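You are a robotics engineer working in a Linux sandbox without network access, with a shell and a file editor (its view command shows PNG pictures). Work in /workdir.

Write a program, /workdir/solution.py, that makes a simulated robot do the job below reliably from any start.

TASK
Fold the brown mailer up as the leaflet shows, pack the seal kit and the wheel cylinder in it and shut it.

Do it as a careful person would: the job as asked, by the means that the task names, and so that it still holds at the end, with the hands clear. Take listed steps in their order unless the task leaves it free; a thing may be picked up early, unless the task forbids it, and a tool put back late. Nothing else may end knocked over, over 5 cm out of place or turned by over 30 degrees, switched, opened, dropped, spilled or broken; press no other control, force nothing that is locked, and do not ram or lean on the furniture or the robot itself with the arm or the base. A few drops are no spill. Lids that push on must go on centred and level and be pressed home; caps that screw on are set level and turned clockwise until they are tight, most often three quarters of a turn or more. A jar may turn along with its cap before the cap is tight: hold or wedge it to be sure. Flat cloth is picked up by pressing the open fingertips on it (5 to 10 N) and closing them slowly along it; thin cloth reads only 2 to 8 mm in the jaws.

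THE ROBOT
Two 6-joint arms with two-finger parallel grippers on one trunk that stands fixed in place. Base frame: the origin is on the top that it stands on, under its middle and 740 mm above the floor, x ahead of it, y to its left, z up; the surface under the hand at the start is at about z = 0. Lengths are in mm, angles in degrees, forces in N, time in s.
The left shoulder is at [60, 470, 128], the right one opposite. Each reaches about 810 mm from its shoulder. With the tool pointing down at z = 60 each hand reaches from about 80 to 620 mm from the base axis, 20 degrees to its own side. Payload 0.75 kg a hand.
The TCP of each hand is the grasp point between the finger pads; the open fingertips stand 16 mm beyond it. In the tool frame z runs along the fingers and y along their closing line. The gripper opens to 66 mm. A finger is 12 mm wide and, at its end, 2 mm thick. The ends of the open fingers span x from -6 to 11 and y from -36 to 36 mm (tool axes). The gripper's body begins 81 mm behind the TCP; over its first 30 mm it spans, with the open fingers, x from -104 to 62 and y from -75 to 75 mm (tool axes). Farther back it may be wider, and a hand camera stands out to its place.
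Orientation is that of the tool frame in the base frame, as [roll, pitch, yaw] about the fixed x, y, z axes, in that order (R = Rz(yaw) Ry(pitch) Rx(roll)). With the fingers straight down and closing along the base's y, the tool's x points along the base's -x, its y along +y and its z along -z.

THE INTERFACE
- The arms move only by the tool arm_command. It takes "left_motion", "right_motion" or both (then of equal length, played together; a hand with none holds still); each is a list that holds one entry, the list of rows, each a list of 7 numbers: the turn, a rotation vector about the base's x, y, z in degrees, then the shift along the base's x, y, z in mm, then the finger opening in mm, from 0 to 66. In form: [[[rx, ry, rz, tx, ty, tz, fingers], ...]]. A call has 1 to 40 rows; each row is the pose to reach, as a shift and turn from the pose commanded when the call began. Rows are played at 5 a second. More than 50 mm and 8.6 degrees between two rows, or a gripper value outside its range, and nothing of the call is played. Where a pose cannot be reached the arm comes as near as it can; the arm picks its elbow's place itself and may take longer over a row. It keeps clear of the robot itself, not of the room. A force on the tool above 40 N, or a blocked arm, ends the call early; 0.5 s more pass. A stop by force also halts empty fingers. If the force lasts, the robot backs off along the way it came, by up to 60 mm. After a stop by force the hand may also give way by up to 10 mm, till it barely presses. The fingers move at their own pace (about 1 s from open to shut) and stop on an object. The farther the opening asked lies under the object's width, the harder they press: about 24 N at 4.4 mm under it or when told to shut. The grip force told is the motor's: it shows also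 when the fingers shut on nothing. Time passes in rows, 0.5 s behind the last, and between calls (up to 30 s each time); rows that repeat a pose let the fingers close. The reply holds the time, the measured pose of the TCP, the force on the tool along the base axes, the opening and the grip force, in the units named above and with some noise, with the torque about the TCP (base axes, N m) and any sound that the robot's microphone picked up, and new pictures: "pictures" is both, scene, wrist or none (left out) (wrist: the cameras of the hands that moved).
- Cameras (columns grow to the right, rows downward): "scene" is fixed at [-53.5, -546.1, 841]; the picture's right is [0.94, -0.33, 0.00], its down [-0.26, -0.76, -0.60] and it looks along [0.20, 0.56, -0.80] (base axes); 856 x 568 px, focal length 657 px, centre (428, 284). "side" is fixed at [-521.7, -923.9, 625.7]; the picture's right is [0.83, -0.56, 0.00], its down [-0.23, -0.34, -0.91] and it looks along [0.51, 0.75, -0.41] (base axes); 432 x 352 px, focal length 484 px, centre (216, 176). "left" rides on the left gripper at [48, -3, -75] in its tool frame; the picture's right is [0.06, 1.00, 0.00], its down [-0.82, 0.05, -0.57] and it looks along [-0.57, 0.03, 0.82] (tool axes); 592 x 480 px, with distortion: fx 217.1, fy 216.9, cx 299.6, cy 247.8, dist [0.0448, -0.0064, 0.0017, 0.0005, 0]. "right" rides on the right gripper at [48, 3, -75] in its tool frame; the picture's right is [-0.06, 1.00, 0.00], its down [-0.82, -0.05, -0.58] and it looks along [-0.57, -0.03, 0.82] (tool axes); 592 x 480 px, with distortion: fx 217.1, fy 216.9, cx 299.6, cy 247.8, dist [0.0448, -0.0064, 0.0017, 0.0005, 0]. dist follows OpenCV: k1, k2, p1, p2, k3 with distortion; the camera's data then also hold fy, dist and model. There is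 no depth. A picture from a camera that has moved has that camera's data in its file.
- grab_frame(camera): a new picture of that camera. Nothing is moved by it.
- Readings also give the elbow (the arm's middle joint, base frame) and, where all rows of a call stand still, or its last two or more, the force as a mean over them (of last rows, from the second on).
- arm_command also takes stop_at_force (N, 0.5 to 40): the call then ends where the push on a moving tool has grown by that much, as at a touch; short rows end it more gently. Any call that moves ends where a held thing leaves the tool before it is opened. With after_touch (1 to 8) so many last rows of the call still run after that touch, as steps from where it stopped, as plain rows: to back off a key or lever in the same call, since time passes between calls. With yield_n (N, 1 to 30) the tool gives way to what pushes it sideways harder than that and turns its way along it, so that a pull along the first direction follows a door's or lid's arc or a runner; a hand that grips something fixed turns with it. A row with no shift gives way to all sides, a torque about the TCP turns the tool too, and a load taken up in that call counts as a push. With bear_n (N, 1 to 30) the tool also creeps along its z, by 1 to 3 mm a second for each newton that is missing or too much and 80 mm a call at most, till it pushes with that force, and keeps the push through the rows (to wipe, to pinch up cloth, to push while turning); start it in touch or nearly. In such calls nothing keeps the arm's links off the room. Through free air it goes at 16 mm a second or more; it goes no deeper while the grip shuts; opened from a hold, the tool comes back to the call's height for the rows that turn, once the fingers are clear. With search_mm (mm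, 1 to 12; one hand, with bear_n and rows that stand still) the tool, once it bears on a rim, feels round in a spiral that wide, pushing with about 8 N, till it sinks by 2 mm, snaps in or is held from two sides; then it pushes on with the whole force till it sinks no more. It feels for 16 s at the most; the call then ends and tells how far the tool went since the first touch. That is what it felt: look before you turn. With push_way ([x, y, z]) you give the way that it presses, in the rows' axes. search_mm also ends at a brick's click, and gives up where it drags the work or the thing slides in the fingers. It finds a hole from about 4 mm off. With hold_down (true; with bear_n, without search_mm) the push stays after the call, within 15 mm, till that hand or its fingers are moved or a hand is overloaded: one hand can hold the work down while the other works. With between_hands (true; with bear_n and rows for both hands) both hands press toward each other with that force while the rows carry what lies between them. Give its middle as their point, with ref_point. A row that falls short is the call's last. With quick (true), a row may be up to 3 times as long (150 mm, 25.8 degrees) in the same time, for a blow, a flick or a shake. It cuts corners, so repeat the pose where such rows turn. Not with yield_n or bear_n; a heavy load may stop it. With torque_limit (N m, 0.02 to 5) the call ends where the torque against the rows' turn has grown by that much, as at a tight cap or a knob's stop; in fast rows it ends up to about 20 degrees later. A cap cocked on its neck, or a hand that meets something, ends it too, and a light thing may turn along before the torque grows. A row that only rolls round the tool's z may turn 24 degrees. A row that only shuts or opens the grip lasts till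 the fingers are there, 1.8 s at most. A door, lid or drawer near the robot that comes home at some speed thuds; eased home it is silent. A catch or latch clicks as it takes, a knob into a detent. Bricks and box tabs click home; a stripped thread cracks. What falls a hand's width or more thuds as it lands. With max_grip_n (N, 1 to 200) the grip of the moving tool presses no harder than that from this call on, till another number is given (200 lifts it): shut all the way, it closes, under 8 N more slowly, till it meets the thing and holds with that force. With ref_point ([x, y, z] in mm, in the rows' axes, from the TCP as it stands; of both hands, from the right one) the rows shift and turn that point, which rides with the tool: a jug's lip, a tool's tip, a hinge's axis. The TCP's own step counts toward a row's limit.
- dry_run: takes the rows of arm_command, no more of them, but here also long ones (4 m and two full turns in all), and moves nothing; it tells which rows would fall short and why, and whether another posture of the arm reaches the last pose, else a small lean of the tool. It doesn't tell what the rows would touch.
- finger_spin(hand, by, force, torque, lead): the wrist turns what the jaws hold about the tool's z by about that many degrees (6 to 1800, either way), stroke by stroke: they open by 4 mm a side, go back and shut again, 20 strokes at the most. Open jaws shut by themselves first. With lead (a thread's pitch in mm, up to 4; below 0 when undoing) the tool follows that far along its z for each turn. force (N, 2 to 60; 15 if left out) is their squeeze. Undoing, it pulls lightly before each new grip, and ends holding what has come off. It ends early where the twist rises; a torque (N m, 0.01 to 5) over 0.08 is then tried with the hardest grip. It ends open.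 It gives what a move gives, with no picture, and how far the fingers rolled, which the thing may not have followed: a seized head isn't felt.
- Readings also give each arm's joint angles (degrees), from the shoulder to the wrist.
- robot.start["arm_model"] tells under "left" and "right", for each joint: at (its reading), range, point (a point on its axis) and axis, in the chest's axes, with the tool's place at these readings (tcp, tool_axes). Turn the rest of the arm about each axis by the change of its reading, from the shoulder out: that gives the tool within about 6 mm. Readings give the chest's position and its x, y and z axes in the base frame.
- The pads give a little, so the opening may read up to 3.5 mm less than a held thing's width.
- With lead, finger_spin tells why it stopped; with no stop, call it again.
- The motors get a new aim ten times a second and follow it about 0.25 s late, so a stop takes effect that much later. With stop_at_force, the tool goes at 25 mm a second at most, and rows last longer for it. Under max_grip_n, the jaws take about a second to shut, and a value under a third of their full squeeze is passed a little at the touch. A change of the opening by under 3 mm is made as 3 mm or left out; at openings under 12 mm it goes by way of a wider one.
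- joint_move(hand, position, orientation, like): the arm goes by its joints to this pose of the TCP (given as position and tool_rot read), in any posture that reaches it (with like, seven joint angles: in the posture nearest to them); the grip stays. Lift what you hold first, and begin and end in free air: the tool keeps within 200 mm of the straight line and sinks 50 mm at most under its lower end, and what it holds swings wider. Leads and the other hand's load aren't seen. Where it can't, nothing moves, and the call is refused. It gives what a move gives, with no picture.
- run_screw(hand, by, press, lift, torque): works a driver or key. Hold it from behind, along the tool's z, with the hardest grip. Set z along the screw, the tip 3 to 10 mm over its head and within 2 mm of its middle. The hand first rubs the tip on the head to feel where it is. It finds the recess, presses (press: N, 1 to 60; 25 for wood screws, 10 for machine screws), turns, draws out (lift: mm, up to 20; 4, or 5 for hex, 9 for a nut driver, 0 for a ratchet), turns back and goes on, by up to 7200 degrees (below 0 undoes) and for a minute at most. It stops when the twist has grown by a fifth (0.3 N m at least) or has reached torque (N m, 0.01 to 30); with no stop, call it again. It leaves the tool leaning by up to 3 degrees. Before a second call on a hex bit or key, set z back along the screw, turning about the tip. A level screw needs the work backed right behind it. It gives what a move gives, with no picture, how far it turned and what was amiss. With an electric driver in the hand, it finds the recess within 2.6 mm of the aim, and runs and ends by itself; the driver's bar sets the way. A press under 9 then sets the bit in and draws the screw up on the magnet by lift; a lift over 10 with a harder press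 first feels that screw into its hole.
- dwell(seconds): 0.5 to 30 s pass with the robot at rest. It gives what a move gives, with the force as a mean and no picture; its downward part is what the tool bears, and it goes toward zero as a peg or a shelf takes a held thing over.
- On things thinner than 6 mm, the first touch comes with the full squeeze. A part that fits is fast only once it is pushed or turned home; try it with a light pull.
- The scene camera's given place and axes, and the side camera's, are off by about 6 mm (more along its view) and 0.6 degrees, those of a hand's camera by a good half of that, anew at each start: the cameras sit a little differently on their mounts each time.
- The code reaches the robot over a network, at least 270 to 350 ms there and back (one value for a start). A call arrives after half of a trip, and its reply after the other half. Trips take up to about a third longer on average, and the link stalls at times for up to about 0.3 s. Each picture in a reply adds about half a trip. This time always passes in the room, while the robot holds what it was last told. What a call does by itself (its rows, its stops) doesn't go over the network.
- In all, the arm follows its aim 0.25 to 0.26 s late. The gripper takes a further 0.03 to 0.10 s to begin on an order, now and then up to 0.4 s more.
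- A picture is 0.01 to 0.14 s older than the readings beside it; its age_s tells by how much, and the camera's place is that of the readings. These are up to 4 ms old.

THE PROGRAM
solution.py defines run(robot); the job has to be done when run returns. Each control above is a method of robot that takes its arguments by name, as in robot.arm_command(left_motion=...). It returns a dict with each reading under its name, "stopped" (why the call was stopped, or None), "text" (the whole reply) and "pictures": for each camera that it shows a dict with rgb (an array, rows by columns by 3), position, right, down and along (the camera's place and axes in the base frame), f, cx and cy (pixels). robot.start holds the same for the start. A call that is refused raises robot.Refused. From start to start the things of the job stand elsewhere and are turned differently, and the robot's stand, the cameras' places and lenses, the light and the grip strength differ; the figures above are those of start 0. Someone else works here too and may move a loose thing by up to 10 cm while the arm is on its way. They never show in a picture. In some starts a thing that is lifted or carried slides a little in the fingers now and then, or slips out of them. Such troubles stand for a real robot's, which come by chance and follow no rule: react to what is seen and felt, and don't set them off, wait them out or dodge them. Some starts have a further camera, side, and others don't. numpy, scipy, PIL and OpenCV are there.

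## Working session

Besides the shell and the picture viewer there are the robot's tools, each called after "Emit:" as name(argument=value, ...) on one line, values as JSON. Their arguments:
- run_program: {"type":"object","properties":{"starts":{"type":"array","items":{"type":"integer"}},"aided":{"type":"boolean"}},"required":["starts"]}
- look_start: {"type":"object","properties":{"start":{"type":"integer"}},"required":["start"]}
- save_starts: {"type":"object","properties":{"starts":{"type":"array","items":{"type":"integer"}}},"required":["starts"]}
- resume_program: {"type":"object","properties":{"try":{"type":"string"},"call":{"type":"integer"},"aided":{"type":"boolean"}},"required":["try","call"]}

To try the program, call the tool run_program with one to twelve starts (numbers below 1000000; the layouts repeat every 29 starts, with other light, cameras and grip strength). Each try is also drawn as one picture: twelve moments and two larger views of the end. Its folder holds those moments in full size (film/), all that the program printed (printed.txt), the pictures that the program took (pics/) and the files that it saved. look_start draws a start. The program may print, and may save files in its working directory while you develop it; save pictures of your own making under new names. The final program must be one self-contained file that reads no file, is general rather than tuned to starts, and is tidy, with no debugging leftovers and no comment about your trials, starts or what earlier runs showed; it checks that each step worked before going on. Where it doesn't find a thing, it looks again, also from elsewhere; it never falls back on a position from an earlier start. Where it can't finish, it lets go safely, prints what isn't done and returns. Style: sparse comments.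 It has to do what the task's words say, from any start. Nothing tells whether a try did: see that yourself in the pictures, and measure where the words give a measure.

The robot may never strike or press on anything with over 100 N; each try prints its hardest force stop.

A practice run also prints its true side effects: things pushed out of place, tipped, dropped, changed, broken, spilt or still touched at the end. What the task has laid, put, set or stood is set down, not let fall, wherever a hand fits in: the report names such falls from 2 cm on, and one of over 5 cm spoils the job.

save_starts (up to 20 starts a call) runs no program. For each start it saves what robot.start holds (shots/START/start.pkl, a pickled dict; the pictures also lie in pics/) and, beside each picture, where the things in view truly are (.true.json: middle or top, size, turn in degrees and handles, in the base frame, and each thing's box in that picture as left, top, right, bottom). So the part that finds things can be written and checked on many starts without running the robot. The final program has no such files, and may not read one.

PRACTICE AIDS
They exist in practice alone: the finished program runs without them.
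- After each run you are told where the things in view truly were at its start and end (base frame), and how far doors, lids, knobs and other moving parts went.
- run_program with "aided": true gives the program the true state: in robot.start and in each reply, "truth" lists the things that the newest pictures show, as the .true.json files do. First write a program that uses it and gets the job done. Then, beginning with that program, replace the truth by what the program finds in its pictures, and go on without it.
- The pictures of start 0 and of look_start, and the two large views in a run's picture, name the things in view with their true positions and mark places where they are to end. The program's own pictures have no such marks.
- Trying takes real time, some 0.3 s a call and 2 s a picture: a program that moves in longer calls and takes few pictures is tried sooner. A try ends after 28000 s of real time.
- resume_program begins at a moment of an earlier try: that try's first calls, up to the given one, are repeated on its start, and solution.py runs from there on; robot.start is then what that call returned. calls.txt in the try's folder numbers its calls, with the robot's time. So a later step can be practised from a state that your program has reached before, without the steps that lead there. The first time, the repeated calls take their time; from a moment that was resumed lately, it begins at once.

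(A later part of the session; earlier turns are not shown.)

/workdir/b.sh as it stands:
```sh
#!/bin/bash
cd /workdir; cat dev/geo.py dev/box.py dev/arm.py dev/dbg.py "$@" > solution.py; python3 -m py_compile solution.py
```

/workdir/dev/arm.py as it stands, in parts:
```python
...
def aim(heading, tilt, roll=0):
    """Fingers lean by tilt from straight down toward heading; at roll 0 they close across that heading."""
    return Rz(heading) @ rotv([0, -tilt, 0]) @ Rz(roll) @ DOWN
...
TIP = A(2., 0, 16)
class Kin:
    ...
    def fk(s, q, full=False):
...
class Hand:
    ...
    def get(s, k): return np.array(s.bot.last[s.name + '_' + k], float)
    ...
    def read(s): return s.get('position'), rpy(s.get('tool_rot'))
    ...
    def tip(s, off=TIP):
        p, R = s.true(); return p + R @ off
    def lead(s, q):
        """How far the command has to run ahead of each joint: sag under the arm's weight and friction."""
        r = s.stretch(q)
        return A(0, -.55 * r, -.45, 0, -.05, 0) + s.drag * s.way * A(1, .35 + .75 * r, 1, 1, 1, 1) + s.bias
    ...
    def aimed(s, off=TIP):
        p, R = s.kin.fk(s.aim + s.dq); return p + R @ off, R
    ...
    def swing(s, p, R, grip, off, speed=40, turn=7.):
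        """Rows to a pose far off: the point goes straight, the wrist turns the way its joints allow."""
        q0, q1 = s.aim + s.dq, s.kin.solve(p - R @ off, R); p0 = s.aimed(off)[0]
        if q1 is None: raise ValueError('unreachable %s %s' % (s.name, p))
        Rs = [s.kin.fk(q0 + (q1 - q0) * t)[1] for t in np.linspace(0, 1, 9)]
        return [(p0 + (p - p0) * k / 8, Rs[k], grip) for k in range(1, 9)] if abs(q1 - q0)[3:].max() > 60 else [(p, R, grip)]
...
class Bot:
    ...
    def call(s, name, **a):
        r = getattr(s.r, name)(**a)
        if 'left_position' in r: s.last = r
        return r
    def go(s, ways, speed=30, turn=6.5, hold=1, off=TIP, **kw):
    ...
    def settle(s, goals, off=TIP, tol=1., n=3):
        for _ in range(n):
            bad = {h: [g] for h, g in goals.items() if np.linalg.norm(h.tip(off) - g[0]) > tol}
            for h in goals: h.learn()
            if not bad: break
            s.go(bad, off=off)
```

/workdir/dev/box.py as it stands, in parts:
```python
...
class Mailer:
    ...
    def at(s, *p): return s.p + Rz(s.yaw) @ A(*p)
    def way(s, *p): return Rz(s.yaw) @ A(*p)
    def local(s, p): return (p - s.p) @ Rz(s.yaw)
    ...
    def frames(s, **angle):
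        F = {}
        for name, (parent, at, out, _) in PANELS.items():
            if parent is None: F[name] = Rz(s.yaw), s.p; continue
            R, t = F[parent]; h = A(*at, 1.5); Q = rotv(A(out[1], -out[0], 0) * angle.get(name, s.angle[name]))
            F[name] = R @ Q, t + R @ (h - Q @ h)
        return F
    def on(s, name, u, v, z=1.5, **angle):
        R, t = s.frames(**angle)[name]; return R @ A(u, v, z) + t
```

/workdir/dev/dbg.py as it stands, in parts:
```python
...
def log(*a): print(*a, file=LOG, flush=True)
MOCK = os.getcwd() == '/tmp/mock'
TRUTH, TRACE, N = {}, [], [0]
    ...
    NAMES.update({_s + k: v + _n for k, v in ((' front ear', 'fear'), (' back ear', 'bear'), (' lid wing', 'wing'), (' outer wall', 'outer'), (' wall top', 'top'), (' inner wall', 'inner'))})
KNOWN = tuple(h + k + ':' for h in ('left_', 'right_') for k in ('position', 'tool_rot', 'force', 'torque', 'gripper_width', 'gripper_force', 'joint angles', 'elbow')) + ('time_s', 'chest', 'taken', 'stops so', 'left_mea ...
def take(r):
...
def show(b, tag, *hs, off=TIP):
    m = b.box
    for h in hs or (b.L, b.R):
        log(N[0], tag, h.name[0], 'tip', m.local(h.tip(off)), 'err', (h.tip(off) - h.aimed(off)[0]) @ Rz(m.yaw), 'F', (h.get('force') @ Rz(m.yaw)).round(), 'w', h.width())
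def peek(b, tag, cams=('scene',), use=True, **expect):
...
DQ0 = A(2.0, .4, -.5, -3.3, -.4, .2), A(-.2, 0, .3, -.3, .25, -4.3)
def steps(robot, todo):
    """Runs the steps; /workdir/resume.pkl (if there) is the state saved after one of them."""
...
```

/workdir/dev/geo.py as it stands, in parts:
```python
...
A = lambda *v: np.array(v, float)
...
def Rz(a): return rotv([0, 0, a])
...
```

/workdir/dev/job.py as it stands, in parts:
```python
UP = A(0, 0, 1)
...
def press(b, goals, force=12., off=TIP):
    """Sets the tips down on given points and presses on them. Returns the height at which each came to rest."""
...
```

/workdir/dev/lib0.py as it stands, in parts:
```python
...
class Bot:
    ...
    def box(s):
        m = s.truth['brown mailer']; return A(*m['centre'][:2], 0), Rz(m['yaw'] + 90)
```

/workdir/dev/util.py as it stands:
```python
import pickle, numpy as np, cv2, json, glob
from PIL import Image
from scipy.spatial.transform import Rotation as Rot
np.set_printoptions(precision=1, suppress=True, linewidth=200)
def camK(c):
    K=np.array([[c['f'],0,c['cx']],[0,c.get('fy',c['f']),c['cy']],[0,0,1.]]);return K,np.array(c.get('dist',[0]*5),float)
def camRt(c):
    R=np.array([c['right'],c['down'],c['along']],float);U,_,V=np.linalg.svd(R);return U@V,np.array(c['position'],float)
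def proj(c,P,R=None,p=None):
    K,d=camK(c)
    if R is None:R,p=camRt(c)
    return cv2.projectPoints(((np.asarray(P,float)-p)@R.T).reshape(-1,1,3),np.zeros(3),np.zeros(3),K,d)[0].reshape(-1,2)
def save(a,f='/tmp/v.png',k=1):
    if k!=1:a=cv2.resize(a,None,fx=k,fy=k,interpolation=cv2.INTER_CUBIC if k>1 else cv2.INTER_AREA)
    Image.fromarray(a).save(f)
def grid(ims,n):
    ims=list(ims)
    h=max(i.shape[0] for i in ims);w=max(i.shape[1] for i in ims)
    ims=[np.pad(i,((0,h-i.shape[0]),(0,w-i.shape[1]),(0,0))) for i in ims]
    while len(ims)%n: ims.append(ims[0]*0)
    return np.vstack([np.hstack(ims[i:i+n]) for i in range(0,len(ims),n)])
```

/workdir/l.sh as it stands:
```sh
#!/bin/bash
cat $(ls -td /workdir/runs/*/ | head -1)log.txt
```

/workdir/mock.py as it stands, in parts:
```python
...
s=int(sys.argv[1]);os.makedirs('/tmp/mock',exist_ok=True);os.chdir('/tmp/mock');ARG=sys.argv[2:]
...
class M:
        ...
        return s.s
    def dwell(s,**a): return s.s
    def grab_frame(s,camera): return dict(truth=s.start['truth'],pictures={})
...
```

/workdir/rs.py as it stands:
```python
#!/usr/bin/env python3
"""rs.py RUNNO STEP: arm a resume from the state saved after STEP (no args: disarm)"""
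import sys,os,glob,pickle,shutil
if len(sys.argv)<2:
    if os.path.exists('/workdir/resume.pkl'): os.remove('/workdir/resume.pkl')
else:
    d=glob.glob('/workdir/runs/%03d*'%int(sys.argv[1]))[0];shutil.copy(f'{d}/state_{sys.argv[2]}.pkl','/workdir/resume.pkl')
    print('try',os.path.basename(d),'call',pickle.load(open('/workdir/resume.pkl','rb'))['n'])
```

```bash
cd /workdir
cat > dev/x1.py <<'E'
def resync(b, h):
    p, R = h.kin.fk(h.aim + h.lead(h.aim))
    b.call('joint_move', hand=h.name, position=[*map(float, p)], orientation=[*map(float, Rot.from_matrix(R).as_euler('xyz', degrees=True))]); h.cmd = p, R
def negative(b): pass
def negative2(b):
    m, L, R = b.box, b.L, b.R
    peek(b, 'n0'); Rh = aim(-90, 15, 0)
    b.go({R: [(R.tip() + A(0, 0, 30),), (R.tip() + A(100, -150, 80),)]})
    b.go({L: [(m.at(-90, 35, 50),), (m.at(30, 0, 40), Rh), (m.at(30, 0, 10),)]}); show(b, 'over', L)
    kw = dict(bear_n=8, push_way=[0, 0, -1])
    b.go({L: [(None,)]}, hold=6, **kw); show(b, 'bear', L); log(b.last['text'])
    b.go({L: [(L.aimed()[0] + A(-5, 175, 0) - m.p,)]}, speed=10, **kw); show(b, 'dragged', L)
    b.go({L: [(L.aimed()[0] + 50 * UP,)]}); show(b, 'up', L); t = b.last['time_s']; resync(b, L); show(b, 'sync', L); log(b.last['time_s'] - t); peek(b, 'n1', pose=(-5, 175, 24))
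    b.go({L: [(m.at(-95, 35, 50), aim(-90, 5, 0))]}); Rr = aim(110, 40, -90)
    b.go({R: R.swing(m.at(80, 0, 100), Rr, 0, TIP)}); press(b, {R: (m.at(45, 0, 3), Rr)}, 14); peek(b, 'n2')
    for u, z in ((-100, 12), (-100, -5), (-100, -20), (-92, -35), (-80, -45), (-92, 20)):
        r = b.go({L: [(m.at(u, 35, z),)]}, speed=2 if z < 0 else 10); show(b, 'neg', L); peek(b, 'neg', ('scene', 'side'), use=False)
        if r['stopped']: break
def run(robot): steps(robot, [(f.__name__, f) for f in (negative, negative2)])
E
./b.sh dev/job.py dev/x1.py; ./rs.py 25 negative
```

```text
try 025_start0 call 215
```

Emit:
resume_program(try="025_start0", call=215, aided=true)

```text
start 0: the program ran to its end; ended at 432 s after 25 calls; force stops 5, the hardest at 58 N; side effects: parcel is still touched; parcel front is still touched; picture: runs/026_start0/film.png
truly, at the start (base frame, mm): brown mailer middle [159.0, 145.0, 2.0], turned -79.0 degrees; seal kit middle [77.0, -302.0, 20.0], turned 164.0 degrees; brown mailer inside top [163.0, 146.0, 3.0], turned -79.0 degrees; wheel cylinder middle [104.0, -210.0, 25.0], turned 164.0 degrees; brown mailer right lid wing middle [341.0, 77.0, 2.0], turned to 0.0 degrees (shut 90.0, open 0.0); brown mailer right back ear middle [260.0, 55.0, 2.0], turned to 0.0 degrees (shut 90.0, open 0.0); brown mailer lid middle [322.0, 176.0, 2.0], turned to -0.0 degrees (shut 90.0, open 0.0); brown mailer tuck flap middle [399.0, 191.0, 2.0], turned to -0.0 degrees (shut 90.0, open 0.0); brown mailer back wall middle [241.0, 161.0, 2.0], turned to -0.0 degrees (shut 90.0, open 0.0); blue shorts middle [345.0, -374.0, 33.0], its own corners (two of the hem, then the upper outer ends) [[337.0, -426.0, 1.0], [454.0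, -421.0, 1.0], [468.0, -313.0, 3.0], [319.0, -286.0, 3.0]], the middle of its top edge [424.0, -358.0, 1.0], 18% lying open; box leaflet middle [577.0, 127.0, 133.0], turned -96.0 degrees; brown mailer right outer wall middle [182.0, 26.0, 2.0], turned to -0.0 degrees (shut 90.0, open 0.0); brown mailer right wall top middle [188.0, -9.0, 2.0], turned to -0.0 degrees (shut 90.0, open 0.0); brown mailer right inner wall middle [195.0, -43.0, 2.0], turned to -0.0 degrees (shut 90.0, open 0.0); brown mailer left lid wing middle [303.0, 275.0, 2.0], turned to 0.0 degrees (shut 90.0, open 0.0); brown mailer left back ear middle [220.0, 266.0, 2.0], turned to 0.0 degrees (shut 90.0, open 0.0)
truly, at the end (base frame, mm): brown mailer middle [6.0, 164.0, 8.0], turned -67.0 degrees; seal kit middle [77.0, -302.0, 20.0], turned 164.0 degrees; brown mailer inside top [10.0, 166.0, 9.0], turned -67.0 degrees; wheel cylinder middle [104.0, -210.0, 25.0], turned 164.0 degrees; brown mailer front wall middle [-70.0, 131.0, 0.0], turned to -11.9 degrees (shut 90.0, open 0.0); brown mailer back wall middle [84.0, 197.0, 9.0], turned to 0.0 degrees (shut 90.0, open 0.0); brown mailer left front ear middle [-111.0, 230.0, -7.0], turned to 0.2 degrees (shut 90.0, open 0.0); brown mailer right back ear middle [124.0, 98.0, 17.0], turned to 0.0 degrees (shut 90.0, open 0.0); brown mailer lid middle [159.0, 230.0, 10.0], turned to -0.0 degrees (shut 90.0, open 0.0); brown mailer right outer wall middle [54.0, 53.0, 16.0], turned to 0.0 degrees (shut 90.0, open 0.0); brown mailer left back ear middle [40.0, 295.0, 3.0], turned to 2.3 degrees (shut 90.0, open 0.0); brown mailer left outer wall middle [-41.0, 275.0, 2.0], turned to 3.7 degrees (shut 90.0, open 0.0); brown mailer right front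 ear middle [-27.0, 33.0, 9.0], turned to 2.1 degrees (shut 90.0, open 0.0); brown mailer right lid wing middle [199.0, 137.0, 17.0], turned to 0.1 degrees (shut 90.0, open 0.0); brown mailer right wall top middle [68.0, 20.0, 19.0], turned to 0.2 degrees (shut 90.0, open 0.0); brown mailer left wall top middle [-55.0, 308.0, 2.0], turned to 0.0 degrees (shut 90.0, open 0.0)
truly, parts that move: brown mailer right lid wing turns from 90 (shut) to 0 (open) degrees: 0 at the start, 0 to 0.1 on the way, 0.1 at the end; brown mailer right back ear turns from 90 (shut) to 0 (open) degrees: 0 at the start, 0 to 0.1 on the way, 0 at the end; brown mailer lid turns from 90 (shut) to 0 (open) degrees: -0 at the start, -0 to -0 on the way, -0 at the end; brown mailer tuck flap turns from 90 (shut) to 0 (open) degrees: -0 at the start, -0 to -0 on the way, -0 at the end; brown mailer back wall turns from 90 (shut) to 0 (open) degrees: -0 at the start, -0 to 0.1 on the way, 0 at the end; brown mailer right outer wall turns from 90 (shut) to 0 (open) degrees: -0 at the start, -0 to -0 on the way, 0 at the end; brown mailer right wall top turns from 90 (shut) to 0 (open) degrees: -0 at the start, -0 to 4 on the way, 0.2 at the end; brown mailer right inner wall turns from 90 (shut) to 0 (open) degrees: -0 at the start, -0.4 to 4.1 on the way, -0.3 at the end
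```

```bash
cd /workdir && ./l.sh; ./v.py n=4 w=330 neg_side
```

```text
== negative2
216 n0 t 394.7 ([53.0, 148.0, 2.0], 24.0, 0) 
218 over l tip [28.  -2.7 13.4] err [-2.  -2.7  3.4] F [-1. -0.  7.] w 0.0
219 bear l tip [26.6 -5.1  6. ] err [-3.5 -5.1 -4. ] F [-1.  1.  7.] w 0.0
time_s: 403.1
left_position: [84.4, 160.6, 21.8]
left_tool_rot: [-177.3, 15.5, 94.9]
left_force: [-1.2, 0.6, 6.6]
left_mean force: [-1.16, 1.58, 12.48]
left_torque: [-0.37, -0.04, 0.03]
left_gripper_width: 0.0
left_gripper_force: 0.1
left_joint angles: [83.4, -2.1, 0.0, 138.1, 6.6, 28.7, -7.4]
left_elbow: [65.9, 422.0, 429.8]
right_position: [201.1, 22.7, 127.0]
right_tool_rot: [137.2, -2.5, -163.9]
right_force: [5.0, 11.6, -3.2]
right_mean force: [5.06, 12.19, -2.98]
right_torque: [0.07, -0.18, -0.17]
right_gripper_width: 0.0
right_gripper_force: 18.7
right_joint angles: [63.1, 15.4, 0.0, 99.9, 46.6, 42.1, 18.6]
right_elbow: [122.0, -348.1, 402.0]
left joints allow a turn about the tool's z of: [170.0, -180.0]
chest position: [-0.0, -0.2, 128.0]
chest axes: [[1.0, 0.0, 0.0], [0.0, 1.0, 0.0001], [0.0, -0.0001, 1.0]]
stops so far: 4, the hardest at 58 N
220 dragged l tip [-16.1  36.1   6.5] err [ -4.1 -12.2  -3.5] F [  2. -10.  10.] w 0.0
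221 up l tip [-14.9  45.5  46. ] err [ -2.9  -2.8 -14. ] F [ -0.  -3. -10.] w 0.0
222 sync l tip [-13.4  48.2  58.3] err [-1.4 -0.  -1.7] F [-1. -2. -9.] w 0.0
1.1999999999999886
223 n1 t 408.2 ([8.0, 160.0, 2.0], 23.0, 0) 
  press r z 4.1 give 0.99 pen 14.7 F [ 0.9 -2.2 13.8]
231 n2 t 421.6 ([8.0, 164.0, 2.0], 23.0, 0) 
232 neg l tip [-100.1   35.7   10. ] err [-0.1  0.7 -2. ] F [ 1. -2.  7.] w 0.0
234 neg t 423.9 ([8.0, 164.0, 2.0], 23.0, 0) 
235 neg l tip [-100.9   35.9    2.5] err [-0.9  0.9  7.5] F [ 8.  8. 30.] w 0.5
237 neg t 427.8 ([7.0, 164.0, 4.0], 23.0, 2) front=-6 bearL=2 outerL=2
238 >> stopped in row 6 (left hand): the force on the tool passed its limit at 40 N (the readings are from after the stop); the commanded pose is now the measured one
238 neg l tip [-101.4   35.9   -1.3] err [0. 0. 0.] F [-0. -0.  3.] w 0.3
240 neg t 430.7 ([6.0, 164.0, 8.0], 23.0, 4) front=-12 bearL=2 outerL=4 fearR=2
```

```bash
cd /workdir && ./rs.py
cat > dev/job.py <<'E'
UP = A(0, 0, 1)
DOWNWARD = dict(push_way=[0, 0, -1])
def pad(R, width):
    """The tip of the lower finger."""
    a, c = TIP + A(0, width / 2, 0), TIP - A(0, width / 2, 0)
    return a if (R @ a)[2] < (R @ c)[2] else c
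def sole(R, width=0):
    """The lowest point of the fingertips."""
    C = np.array([(x, y, 16.) for x in (-6, 11) for y in (-width / 2 - 2, width / 2 + 2)]); z = C @ R[2]
    w = np.exp((z.min() - z) / .5); p = w @ C / w.sum()
    return p + R[2] * (z.min() - p @ R[2])
def give(h):
    """How far the arm yields upward, in mm per N."""
    return .1 + .9 * (np.linalg.norm((h.tip() - h.kin.point[0])[:2]) / 600) ** 2
def touch(b, h, p, R, off):
    """Sets a fingertip lightly on the table. Returns the height at which it came to rest."""
    p = p + (R @ (off - sole(R, h.grip)))[2] * UP
    b.go({h: [(p + 20 * UP, R), (p + 9 * UP,)]}, off=off, speed=8)
    b.settle({h: (p + 6 * UP, R)}, off=off, n=2)
    b.go({h: [(p - max(2, 3 * give(h)) * UP,)]}, off=off, speed=4)
    for _ in range(4):
        z = h.tip(off)[2]; b.go({h: [(h.aimed(off)[0] - 1.5 * UP,)]}, off=off)
        if z - h.tip(off)[2] < .4: break
    log('  touch', h.name[0], 'z %.1f give %.2f pen %.1f' % (h.tip(off)[2] - p[2], give(h), (h.tip(off) - h.aimed(off)[0])[2]), 'F', h.get('force'))
    return h.tip(off)[2]
def hold(b, goals, force=16):
    """Presses on the card with shut fingers, and keeps pressing."""
    low = {h: p + (R @ (TIP - sole(R)))[2] * UP for h, (p, R) in goals.items()}
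    b.go({h: [(low[h] + 24 * UP, goals[h][1], 0), (low[h] + 8 * UP,)] for h in goals}, speed=14)
    b.settle({h: (low[h] + 5 * UP, goals[h][1]) for h in goals}, tol=2, n=1)
    b.go({h: [(low[h] - force * give(h) * .5 * UP,)] for h in goals}, speed=4, hold=4, bear_n=force, hold_down=True, **DOWNWARD)
    for h in goals: log('  hold', h.name[0], b.box.local(h.tip() - low[h] + b.box.p), 'F', h.get('force'), h.get('mean force') if not MOCK else '')
def let_go(b, hands, by=60):
    """Lifts hands that pressed. Pressing has shifted their commanded poses, which are set anew."""
    b.go({h: [(h.tip() + 6 * UP,), (h.tip() + by * UP,)] for h in hands}, speed=20, hold=0)
    for h in hands: b.resync(h)
def butt(b, h, edge, inward, R, off, over):
    """Slides the lower fingertip along the table against an edge. Returns the tip's height."""
    z = touch(b, h, edge - 7 * inward, R, off); deep = h.aimed(off)[0][2] - .5
    b.go({h: [(edge + over * inward + deep * UP,)]}, off=off, speed=3.5); show(b, 'butt', h, off=off)
    return z
def flip(b, h, hinge, out, length, R, to=45, over=9):
    """Raises a flat flap by the friction of a fingertip on its edge, far enough for the crease to keep some of it."""
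    off = pad(R, 66); butt(b, h, hinge + out * length, -out, R, off, over)
    b.go({h: [(hinge + out * (length * np.cos(a) - over) + UP * (1 + length * np.sin(a)),) for a in np.radians(np.linspace(4, to, 8))]}, off=off)
    show(b, 'flip', h, off=off); peek(b, 'flip', (h.name,), use=False)
    b.go({h: [(hinge + out * (length + 16) + UP * length * np.sin(np.radians(to)) * .7,)]}, off=off, speed=10, hold=0)
def start(b):
    b.L.dq, b.R.dq = DQ0; peek(b, 'start')
def shift(b, x, y, yaw, spots):
    m, L, R = b.box, b.L, b.R
    Rs = {L: aim(-70, 15, 0), R: aim(80, 28, -70)}; spot = dict(zip((L, R), spots))
    b.go({h: h.swing(m.at(*spot[h], 70), Rs[h], 0, TIP) for h in Rs})
    hold(b, {h: (m.at(*spot[h], 3), Rs[h]) for h in Rs}, 6); peek(b, 'pressed')
    spot = {h: m.local(h.tip())[:2] for h in Rs}; lead = {h: h.aimed()[0] - h.tip() for h in Rs}
    n = int(max(abs(yaw - m.yaw) / 3, np.linalg.norm(A(x, y, 0) - m.p) / 10)) + 1
    at = lambda h, t: m.p + (A(x, y, 0) - m.p) * t + Rz(m.yaw + (yaw - m.yaw) * t) @ A(*spot[h], h.tip()[2])
    b.go({h: [(at(h, k / n) + lead[h],) for k in range(1, n + 1)] for h in Rs}, bear_n=6, **DOWNWARD); show(b, 'moved'); peek(b, 'moved', use=False)
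    b.go({h: [(h.aimed()[0] + (at(h, 1) - h.tip()) * A(1, 1, 0),)] for h in Rs}, speed=4, bear_n=6, **DOWNWARD)
    for h in Rs: log('  lacks', at(h, 1) - h.tip())
    let_go(b, Rs); peek(b, 'shifted', pose=(x, y, yaw))
def turn1(b): shift(b, 140, 135, 40, ((60, 110), (0, -130)))
def raise_wall(b, wall, to):
    """Gets the lower finger under a wall by way of its right ear and swings the wall up."""
    m, R = b.box, b.R; e = 1 if wall == 'back' else -1
    Rr = m.aim(90, 15, -90 * e); off = pad(Rr, 66)
    b.go({R: R.swing(m.at(80 * e, -142, 70), Rr, 66, off)}, off=off); peek(b, 'before', ('right',))
    flip(b, R, m.at(80 * e, -85, 0), m.way(0, -1, 0), 47.3, Rr); peek(b, 'let', ('right',), **{wall[0] + 'earR': 20})
    def under(a, v):
        return m.on(wall, 92 * e, v, 0, **{wall: a}), m.aim(90, 57 + min(a, 90) / 12, -(90 - min(a, 100)) * e)
    b.go({R: [(m.at(88 * e, -150, 22), under(0, 0)[1]), (m.at(88 * e, -146, 8),)]}, off=off); b.settle({R: (m.at(88 * e, -142, 4), None)}, off=off)
    b.go({R: [under(3, -97)]}, off=off, speed=6); show(b, 'in', R, off=off); peek(b, 'in', ('right',), use=False, **{wall[0] + 'earR': 30})
    b.go({R: [under(a, -95) for a in range(8, 50, 5)]}, off=off); show(b, 'up', R, off=off); peek(b, 'up', ('right',), use=False, **{wall: 40})
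    b.go({R: [under(a, -97) for a in (35, 20, 6)] + [under(6, -70)]}, off=off, speed=8); show(b, 'under', R, off=off); peek(b, 'under', ('right',), use=False, **{wall: 10})
    for a0, a1 in ((10, 60), (60, 100), (100, to)):
        if a1 > a0: b.go({R: [under(a, -70) for a in np.linspace(a0, a1, 9)]}, off=off); show(b, 'swing', R, off=off); peek(b, 'swing%d' % a1, ('right', 'scene'), use=False, **{wall: a1})
    b.go({R: [under(a, -70) for a in np.linspace(to, to * .45, 8)] + [under(to * .45, -150)]}, off=off); peek(b, 'free', ('right', 'scene'), **{wall: .55 * (to - 8)})
def front_wall(b):
    m, L = b.box, b.L; Rl = m.aim(-130, 25, 0)
    b.go({L: L.swing(m.at(-78, 20, 70), Rl, 0, TIP)}); hold(b, {L: (m.at(20, 0, 3), Rl)})
    raise_wall(b, 'front', 150)
E
cat > dev/x1.py <<'E'
def run(robot): steps(robot, [(f.__name__, f) for f in (start, turn1, front_wall)])
E
cat >> dev/arm.py <<'E'
    def resync(s, h):
        h.cmd = p, R = h.kin.fk(h.aim + h.lead(h.aim))
        s.call('joint_move', hand=h.name, position=[*map(float, p)], orientation=[*map(float, Rot.from_matrix(R).as_euler('xyz', degrees=True))])
E
sed -i 's/    def dwell(s,\*\*a): return s.s/    def dwell(s,**a): return s.s\n    joint_move=dwell/' mock.py
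./b.sh dev/job.py dev/x1.py; ./mock.py 0 | tail -22
```

```text
start 
pressed lbox:7(finger/outerL) rbox:3(finger/outerR)
moved rroom:11(rail/goods) lbox:7(finger/outerL) rbox:3(finger/outerR)
shifted rroom:11(rail/goods)
before hh:6(block/block) lbox:10(finger/back)
flip hh:14(block/finger) lbox:10(finger/back)
let hh:17(block/rail) lbox:10(finger/back)
FAIL ValueError('unreachable right [171.9 -32.8  22.8] [  65.4   19.5  104.9   41.3   48.2 -175. ]') [('front_wall', 379, "raise_wall(b, 'front', 150)"), ('raise_wall', 369, 'b.go({R: [(m.at(88 * e, -150, 22), under(0, 0)[1]), (m.at(88 * e, -146, 8),)]}, off=off); '), ('_traced', 259, 'r = _go(s, ways, *a, **k)')]
left [ 50. -29.  64.  -1.  21. -51.] [ 86.  22. 156.  35.  93.  49.] maxstep [3. 5. 8. 3. 6. 6.]
right [  44.    6.   83.    2.   23. -150.] [ 78.  28. 106.  15.  85.  65.] maxstep [3. 3. 4. 1. 5. 7.]
```

```bash
cd /workdir && python3 - <<'E'
s=open('dev/job.py').read()
s=s.replace("Rr = m.aim(90, 15, -90 * e)","Rr = m.aim(90, 15, -90)")
s=s.replace('''        return m.on(wall, 92 * e, v, 0, **{wall: a}), m.aim(90, 57 + min(a, 90) / 12, -(90 - min(a, 100)) * e)
''','''        Q = m.aim(90, 57 + min(a, 90) / 12, min(a, 100) * (e > 0) - 90); n = m.frames(**{wall: a})[wall][0][:, 2]
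        return m.on(wall, 92 * e, v, 0, **{wall: a}) - n * 8.5 * abs(n @ Q[:, 0]), Q
''').replace("hold(b, {L: (m.at(20, 0, 3), Rl)})","hold(b, {L: (m.at(20, 10, 3), Rl)})").replace("L.swing(m.at(-78, 20, 70)","L.swing(m.at(20, 10, 70)").replace("Rl = m.aim(-130, 25, 0)","Rl = m.aim(-110, 30, 0)")
open('dev/job.py','w').write(s)
E
./b.sh dev/job.py dev/x1.py; ./mock.py 0 draw 20,110 20 flip swing100 swing150 in | tail -22
```

```text
start 
pressed lbox:7(finger/outerL) rbox:3(finger/outerR)
moved rroom:11(rail/goods) lbox:7(finger/outerL) rbox:3(finger/outerR)
shifted rroom:11(rail/goods)
before lbox:12(finger/back)
flip hh:19(block/rail) lbox:12(finger/back)
let hh:19(block/rail) lbox:12(finger/back)
in rroom:-15(rail/goods) rlow:10(rail/table) lbox:12(finger/back) rbox:10(finger/fearR)
up rroom:1(rail/board) lbox:12(finger/back) rbox:5(finger/fearR)
under rlow:9(rail/table) rroom:-3(rail/board) lbox:12(finger/back) rbox:-2(finger/fearR)
swing60 rroom:12(rail/board) lbox:12(finger/back) rbox:-1(finger/fearR)
swing100 lbox:6(rail/fearL) rbox:-1(finger/fearR)
swing150 lbox:-2(finger/front) rbox:-1(finger/fearR)
free rroom:-4(rail/goods) lbox:12(finger/back)
mock ok
left [ 50. -29.  64. -19.  10. -25.] [ 76.  22. 156.  13.  93.  49.] maxstep [3. 5. 8. 5. 6. 5.]
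right [ 44.   6.  85.   2.  23. -35.] [ 77.  34. 114.  84.  85.  65.] maxstep [ 4.  4.  4.  9.  5. 10.]
```

View /tmp/v.png

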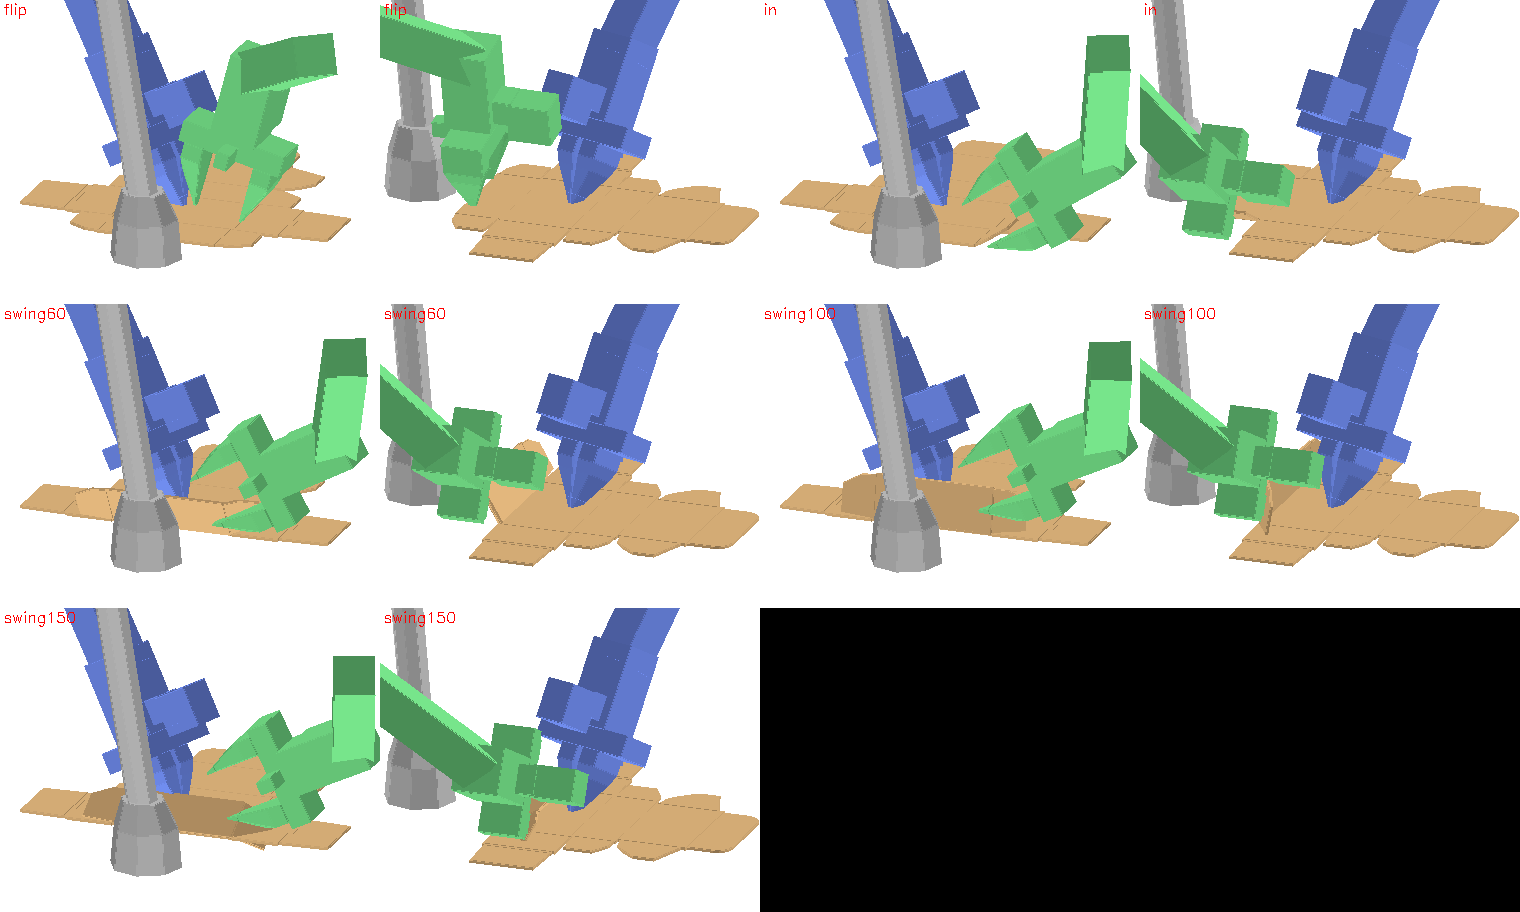

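Emit:
run_program(starts=[0], aided=true)

```text
start 0: the program ran to its end; ended at 77 s after 51 calls; force stops 2, the hardest at 53 N; side effects: parcel is still touched; picture: runs/027_start0/film.png
truly, at the start (base frame, mm): brown mailer middle [159.0, 145.0, 2.0], turned -79.0 degrees; seal kit middle [77.0, -302.0, 20.0], turned 164.0 degrees; brown mailer inside top [163.0, 146.0, 3.0], turned -79.0 degrees; wheel cylinder middle [104.0, -210.0, 25.0], turned 164.0 degrees; brown mailer right lid wing middle [341.0, 77.0, 2.0], turned to 0.0 degrees (shut 90.0, open 0.0); brown mailer right back ear middle [260.0, 55.0, 2.0], turned to 0.0 degrees (shut 90.0, open 0.0); brown mailer lid middle [322.0, 176.0, 2.0], turned to -0.0 degrees (shut 90.0, open 0.0); brown mailer tuck flap middle [399.0, 191.0, 2.0], turned to -0.0 degrees (shut 90.0, open 0.0); brown mailer back wall middle [241.0, 161.0, 2.0], turned to -0.0 degrees (shut 90.0, open 0.0); blue shorts middle [345.0, -374.0, 33.0], its own corners (two of the hem, then the upper outer ends) [[337.0, -426.0, 1.0], [454.0, -421.0, 1.0], [468.0, -313.0, 3.0], [319.0, -286.0, 3.0]], the middle of its top edge [424.0, -358.0, 1.0], 18% lying open; box leaflet middle [577.0, 127.0, 133.0], turned -96.0 degrees; brown mailer right outer wall middle [182.0, 26.0, 2.0], turned to -0.0 degrees (shut 90.0, open 0.0); brown mailer right wall top middle [188.0, -9.0, 2.0], turned to -0.0 degrees (shut 90.0, open 0.0); brown mailer right inner wall middle [195.0, -43.0, 2.0], turned to -0.0 degrees (shut 90.0, open 0.0); brown mailer left lid wing middle [303.0, 275.0, 2.0], turned to 0.0 degrees (shut 90.0, open 0.0); brown mailer left back ear middle [220.0, 266.0, 2.0], turned to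 0.0 degrees (shut 90.0, open 0.0)
truly, at the end (base frame, mm): brown mailer middle [169.0, 153.0, 2.0], turned -45.0 degrees; seal kit middle [77.0, -302.0, 20.0], turned 164.0 degrees; brown mailer inside top [172.0, 156.0, 3.0], turned -45.0 degrees; wheel cylinder middle [104.0, -210.0, 25.0], turned 164.0 degrees; brown mailer front wall middle [118.0, 102.0, 26.0], turned to 49.8 degrees (shut 90.0, open 0.0); brown mailer right front ear middle [198.0, 31.0, 29.0], turned to 15.8 degrees (shut 90.0, open 0.0); brown mailer back wall middle [228.0, 213.0, 2.0], turned to 0.0 degrees (shut 90.0, open 0.0); brown mailer left outer wall middle [83.0, 238.0, 2.0], turned to 0.1 degrees (shut 90.0, open 0.0); brown mailer left front ear middle [42.0, 178.0, 25.0], turned to 0.1 degrees (shut 90.0, open 0.0); brown mailer right outer wall middle [255.0, 68.0, 2.0], turned to -0.1 degrees (shut 90.0, open 0.0); brown mailer left back ear middle [151.0, 288.0, 2.0], turned to 0.7 degrees (shut 90.0, open 0.0); brown mailer right back ear middle [304.0, 136.0, 2.0], turned to 0.1 degrees (shut 90.0, open 0.0); brown mailer left wall top middle [58.0, 264.0, 2.0], turned to 0.4 degrees (shut 90.0, open 0.0); brown mailer right wall top middle [281.0, 43.0, 2.0], turned to 0.8 degrees (shut 90.0, open 0.0); brown mailer right inner wall middle [305.0, 18.0, 2.0], turned to -0.0 degrees (shut 90.0, open 0.0); brown mailer lid middle [286.0, 272.0, 2.0], turned to -0.0 degrees (shut 90.0, open 0.0)
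truly, parts that move: brown mailer right lid wing turns from 90 (shut) to 0 (open) degrees: 0 at the start, 0 to 0.1 on the way, 0.1 at the end; brown mailer right back ear turns from 90 (shut) to 0 (open) degrees: 0 at the start, 0 to 0.1 on the way, 0.1 at the end; brown mailer lid turns from 90 (shut) to 0 (open) degrees: -0 at the start, -0 to -0 on the way, -0 at the end; brown mailer tuck flap turns from 90 (shut) to 0 (open) degrees: -0 at the start, -0 to -0 on the way, -0 at the end; brown mailer back wall turns from 90 (shut) to 0 (open) degrees: -0 at the start, -0 to 0.8 on the way, 0 at the end; brown mailer right outer wall turns from 90 (shut) to 0 (open) degrees: -0 at the start, -0.1 to 0.2 on the way, -0.1 at the end; brown mailer right wall top turns from 90 (shut) to 0 (open) degrees: -0 at the start, -0 to 1 on the way, 0.8 at the end; brown mailer right inner wall turns from 90 (shut) to 0 (open) degrees: -0 at the start, -0 to -0 on the way, -0 at the end
```

```bash
cd /workdir && ./l.sh
```

```text
== start
1 start t 0.0 ([159.0, 145.0, 2.0], 11.0, 0) 
== turn1
5 >> stopped in row 4 (left hand): the force on the tool passed its limit at 53 N (the readings are from after the stop); the commanded pose is now the measured one
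  hold l [-1.8 -0.8  0.3] F [ 0.3 -2.8 -0.1] [-5.9 11.1 32.3]
  hold r [ 2.4  1.1 -0.1] F [-0.1 -0.6 -0.6] [-0.8  0.1 12.2]
6 pressed t 9.6 ([159.0, 145.0, 2.0], 11.0, 0) 
7 moved l tip [-19.8 108.8   6. ] err [ 2.7 -8.7  0.4] F [ 6. -4. 10.] w 0.0
7 moved r tip [  45.6 -112.     4.9] err [ 1.5  5.8 -0.3] F [ -9. -11.   9.] w 0.0
8 moved t 13.2 ([140.0, 131.0, 2.0], 32.0, 0) 
  lacks [0.3 4.2 0. ]
  lacks [-1.  -3.9  0. ]
13 shifted t 19.2 ([141.0, 132.0, 2.0], 32.0, 0) 
== front_wall
17 >> left_still pressing with: 16
  hold l [-3.9 -9.1 -0.2] F [ 0.1 13.  20.3] [ 1.6 13.  22.3]
18 >> left_still pressing with: 16
19 before t 28.9 ([144.0, 124.0, 2.0], 32.0, 0) 
20 >> left_still pressing with: 16
21 >> left_still pressing with: 16
22 >> left_still pressing with: 16
23 >> left_still pressing with: 16
24 >> left_still pressing with: 16
  touch r z 0.6 give 0.64 pen 4.1 F [ 0.6  0.4 19.2]
25 >> left_still pressing with: 16
25 butt r tip [ -75.5 -131.3    1.5] err [ 4.5 -8.   5. ] F [-15. -23.  14.] w 65.9
26 >> left_still pressing with: 16
26 flip r tip [ -78.5 -111.1   32.5] err [ 1.5 -1.7 -1.9] F [-9. -9. -0.] w 65.9
27 flip t 42.5 ([144.0, 124.0, 2.0], 32.0, 0) fearR=8
28 >> left_still pressing with: 16
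29 let t 45.0 ([144.0, 123.0, 2.0], 32.0, 0) fearR=8
30 >> left_still pressing with: 16
31 >> left_still pressing with: 16
32 >> left_still pressing with: 16
33 >> left_still pressing with: 16
34 >> left_still pressing with: 16
34 in r tip [-90.4 -98.5   2.7] err [ 1.6 -1.5  1. ] F [ -9. -10.   5.] w 65.9
35 in t 54.8 ([144.0, 123.0, 2.0], 32.0, 0) fearR=22
36 >> left_still pressing with: 16
36 up r tip [-89.1 -96.8  14.8] err [ -4.7  -1.8 -11.5] F [ -3.   1. -14.] w 65.9
37 up t 58.1 ([144.0, 123.0, 2.0], 32.0, 0) front=9 fearR=36
38 >> left_still pressing with: 16
38 under r tip [-86.6 -78.2   2.8] err [ 5.4 -8.2 -0.6] F [-14. -24.  11.] w 65.9
39 under t 61.5 ([144.0, 123.0, 2.0], 32.0, 0) front=10 fearR=29
40 >> left_still pressing with: 16
40 swing r tip [-84.1 -77.7  14.3] err [ -4.7  -7.7 -17.9] F [ -6.  -9. -11.] w 65.9
42 swing60 t 64.8 ([144.0, 123.0, 2.0], 32.0, 1) front=31 fearR=31
43 >> left_still pressing with: 16
43 swing r tip [-60.3 -74.7  31.1] err [ -6.1  -4.7 -12. ] F [-19. -13.  -0.] w 65.9
45 swing100 t 68.7 ([145.0, 123.0, 2.0], 32.0, 0) front=90 fearR=22
46 >> stopped in row 5 (left hand): the force on the tool passed its limit at 50 N (the readings are from after the stop); the commanded pose is now the measured one
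46 swing r tip [-53.1 -74.1  31.6] err [0. 0. 0.] F [7. 2. 0.] w 65.9
48 swing150 t 71.7 ([163.0, 143.0, 2.0], 41.0, 0) front=53 fearR=19
51 free t 76.2 ([169.0, 153.0, 2.0], 45.0, 0) front=50 fearR=16
```

```bash
cd /workdir
sed -i "s/'left joints allow', 'right joints allow')/'left joints allow', 'right joints allow', 'left_still', 'right_still')/" dev/dbg.py
python3 - <<'E'
import pickle,glob,numpy as np
for f in sorted(glob.glob('/workdir/runs/027*/[0-9]*.pkl')):
    r,last=pickle.load(open(f,'rb'))
    print(f.split('/')[-1],last['left_position'],last['left_force'],last['left_torque'],last['right_force'],last['right_torque'])
E
./v.py w=480 swing
```

```text
001_start_scene.pkl [346.4, 75.8, 206.8] [-0.1, 0.1, 0.6] [0.0, -0.03, 0.02] [0.3, 0.3, 0.1] [0.06, 0.01, 0.02]
006_pressed_scene.pkl [195.1, 269.4, 21.5] [0.3, -2.8, -0.1] [-0.06, -0.14, 0.0] [-0.1, -0.6, -0.6] [0.4, -0.07, -0.04]
008_moved_scene.pkl [119.5, 256.0, 20.5] [6.7, -2.4, 10.2] [-0.04, -0.02, 0.0] [-6.6, -12.1, 8.8] [0.15, -0.03, 0.02]
013_shifted_scene.pkl [113.1, 256.8, 81.4] [1.1, -4.0, -9.4] [-0.35, -0.15, -0.02] [0.0, -0.3, -8.3] [0.3, -0.06, -0.01]
019_before_right.pkl [161.3, 153.9, 21.5] [0.3, 12.4, 22.3] [0.11, 0.11, -0.01] [1.2, 0.7, -8.1] [0.33, -0.12, -0.11]
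027_flip_right.pkl [161.5, 153.4, 21.5] [2.2, 13.3, 22.5] [0.24, 0.1, -0.14] [-2.9, -12.6, -0.2] [0.19, -0.17, 0.03]
029_let_right.pkl [161.6, 153.2, 21.6] [2.4, 13.3, 22.9] [0.24, 0.06, -0.04] [3.6, 16.5, -2.3] [-0.34, 0.05, 0.07]
035_in_right.pkl [161.6, 153.0, 21.4] [1.3, 13.5, 23.2] [0.19, 0.09, -0.11] [-2.8, -13.0, 5.1] [-0.12, -0.18, 0.06]
037_up_right.pkl [161.7, 152.9, 21.4] [0.3, 12.1, 22.7] [0.15, 0.07, -0.09] [-3.2, -0.9, -13.5] [-0.16, -0.1, -0.35]
039_under_right.pkl [161.7, 152.8, 21.4] [0.0, 13.3, 23.0] [0.11, 0.03, -0.05] [1.1, -28.2, 11.0] [-0.43, -0.02, 0.16]
041_swing60_right.pkl [161.6, 152.9, 21.6] [-2.6, 12.2, 21.5] [-0.19, -0.36, 0.21] [-0.5, -10.7, -10.8] [-0.52, -0.32, -0.24]
042_swing60_scene.pkl [161.6, 152.9, 21.6] [-2.6, 12.2, 21.5] [-0.19, -0.36, 0.21] [-0.5, -10.7, -10.8] [-0.52, -0.32, -0.24]
044_swing100_right.pkl [162.1, 152.9, 21.5] [4.2, 14.8, 24.0] [0.31, 0.16, -0.12] [-9.2, -20.5, -0.4] [-0.27, -0.08, -0.43]
045_swing100_scene.pkl [162.1, 152.9, 21.5] [4.2, 14.8, 24.0] [0.31, 0.16, -0.12] [-9.2, -20.5, -0.4] [-0.27, -0.08, -0.43]
047_swing150_right.pkl [162.4, 152.3, 22.6] [-0.1, 0.4, 0.0] [-0.11, -0.15, 0.14] [4.8, 5.9, 0.3] [0.07, 0.14, 0.28]
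048_swing150_scene.pkl [162.4, 152.3, 22.6] [-0.1, 0.4, 0.0] [-0.11, -0.15, 0.14] [4.8, 5.9, 0.3] [0.07, 0.14, 0.28]
050_free_right.pkl [162.4, 152.5, 22.4] [-0.1, 0.0, -0.2] [-0.17, -0.13, 0.12] [5.7, 11.5, -8.1] [-0.13, -0.15, -0.33]
051_free_scene.pkl [162.4, 152.5, 22.4] [-0.1, 0.0, -0.2] [-0.17, -0.13, 0.12] [5.7, 11.5, -8.1] [-0.13, -0.15, -0.33]
```

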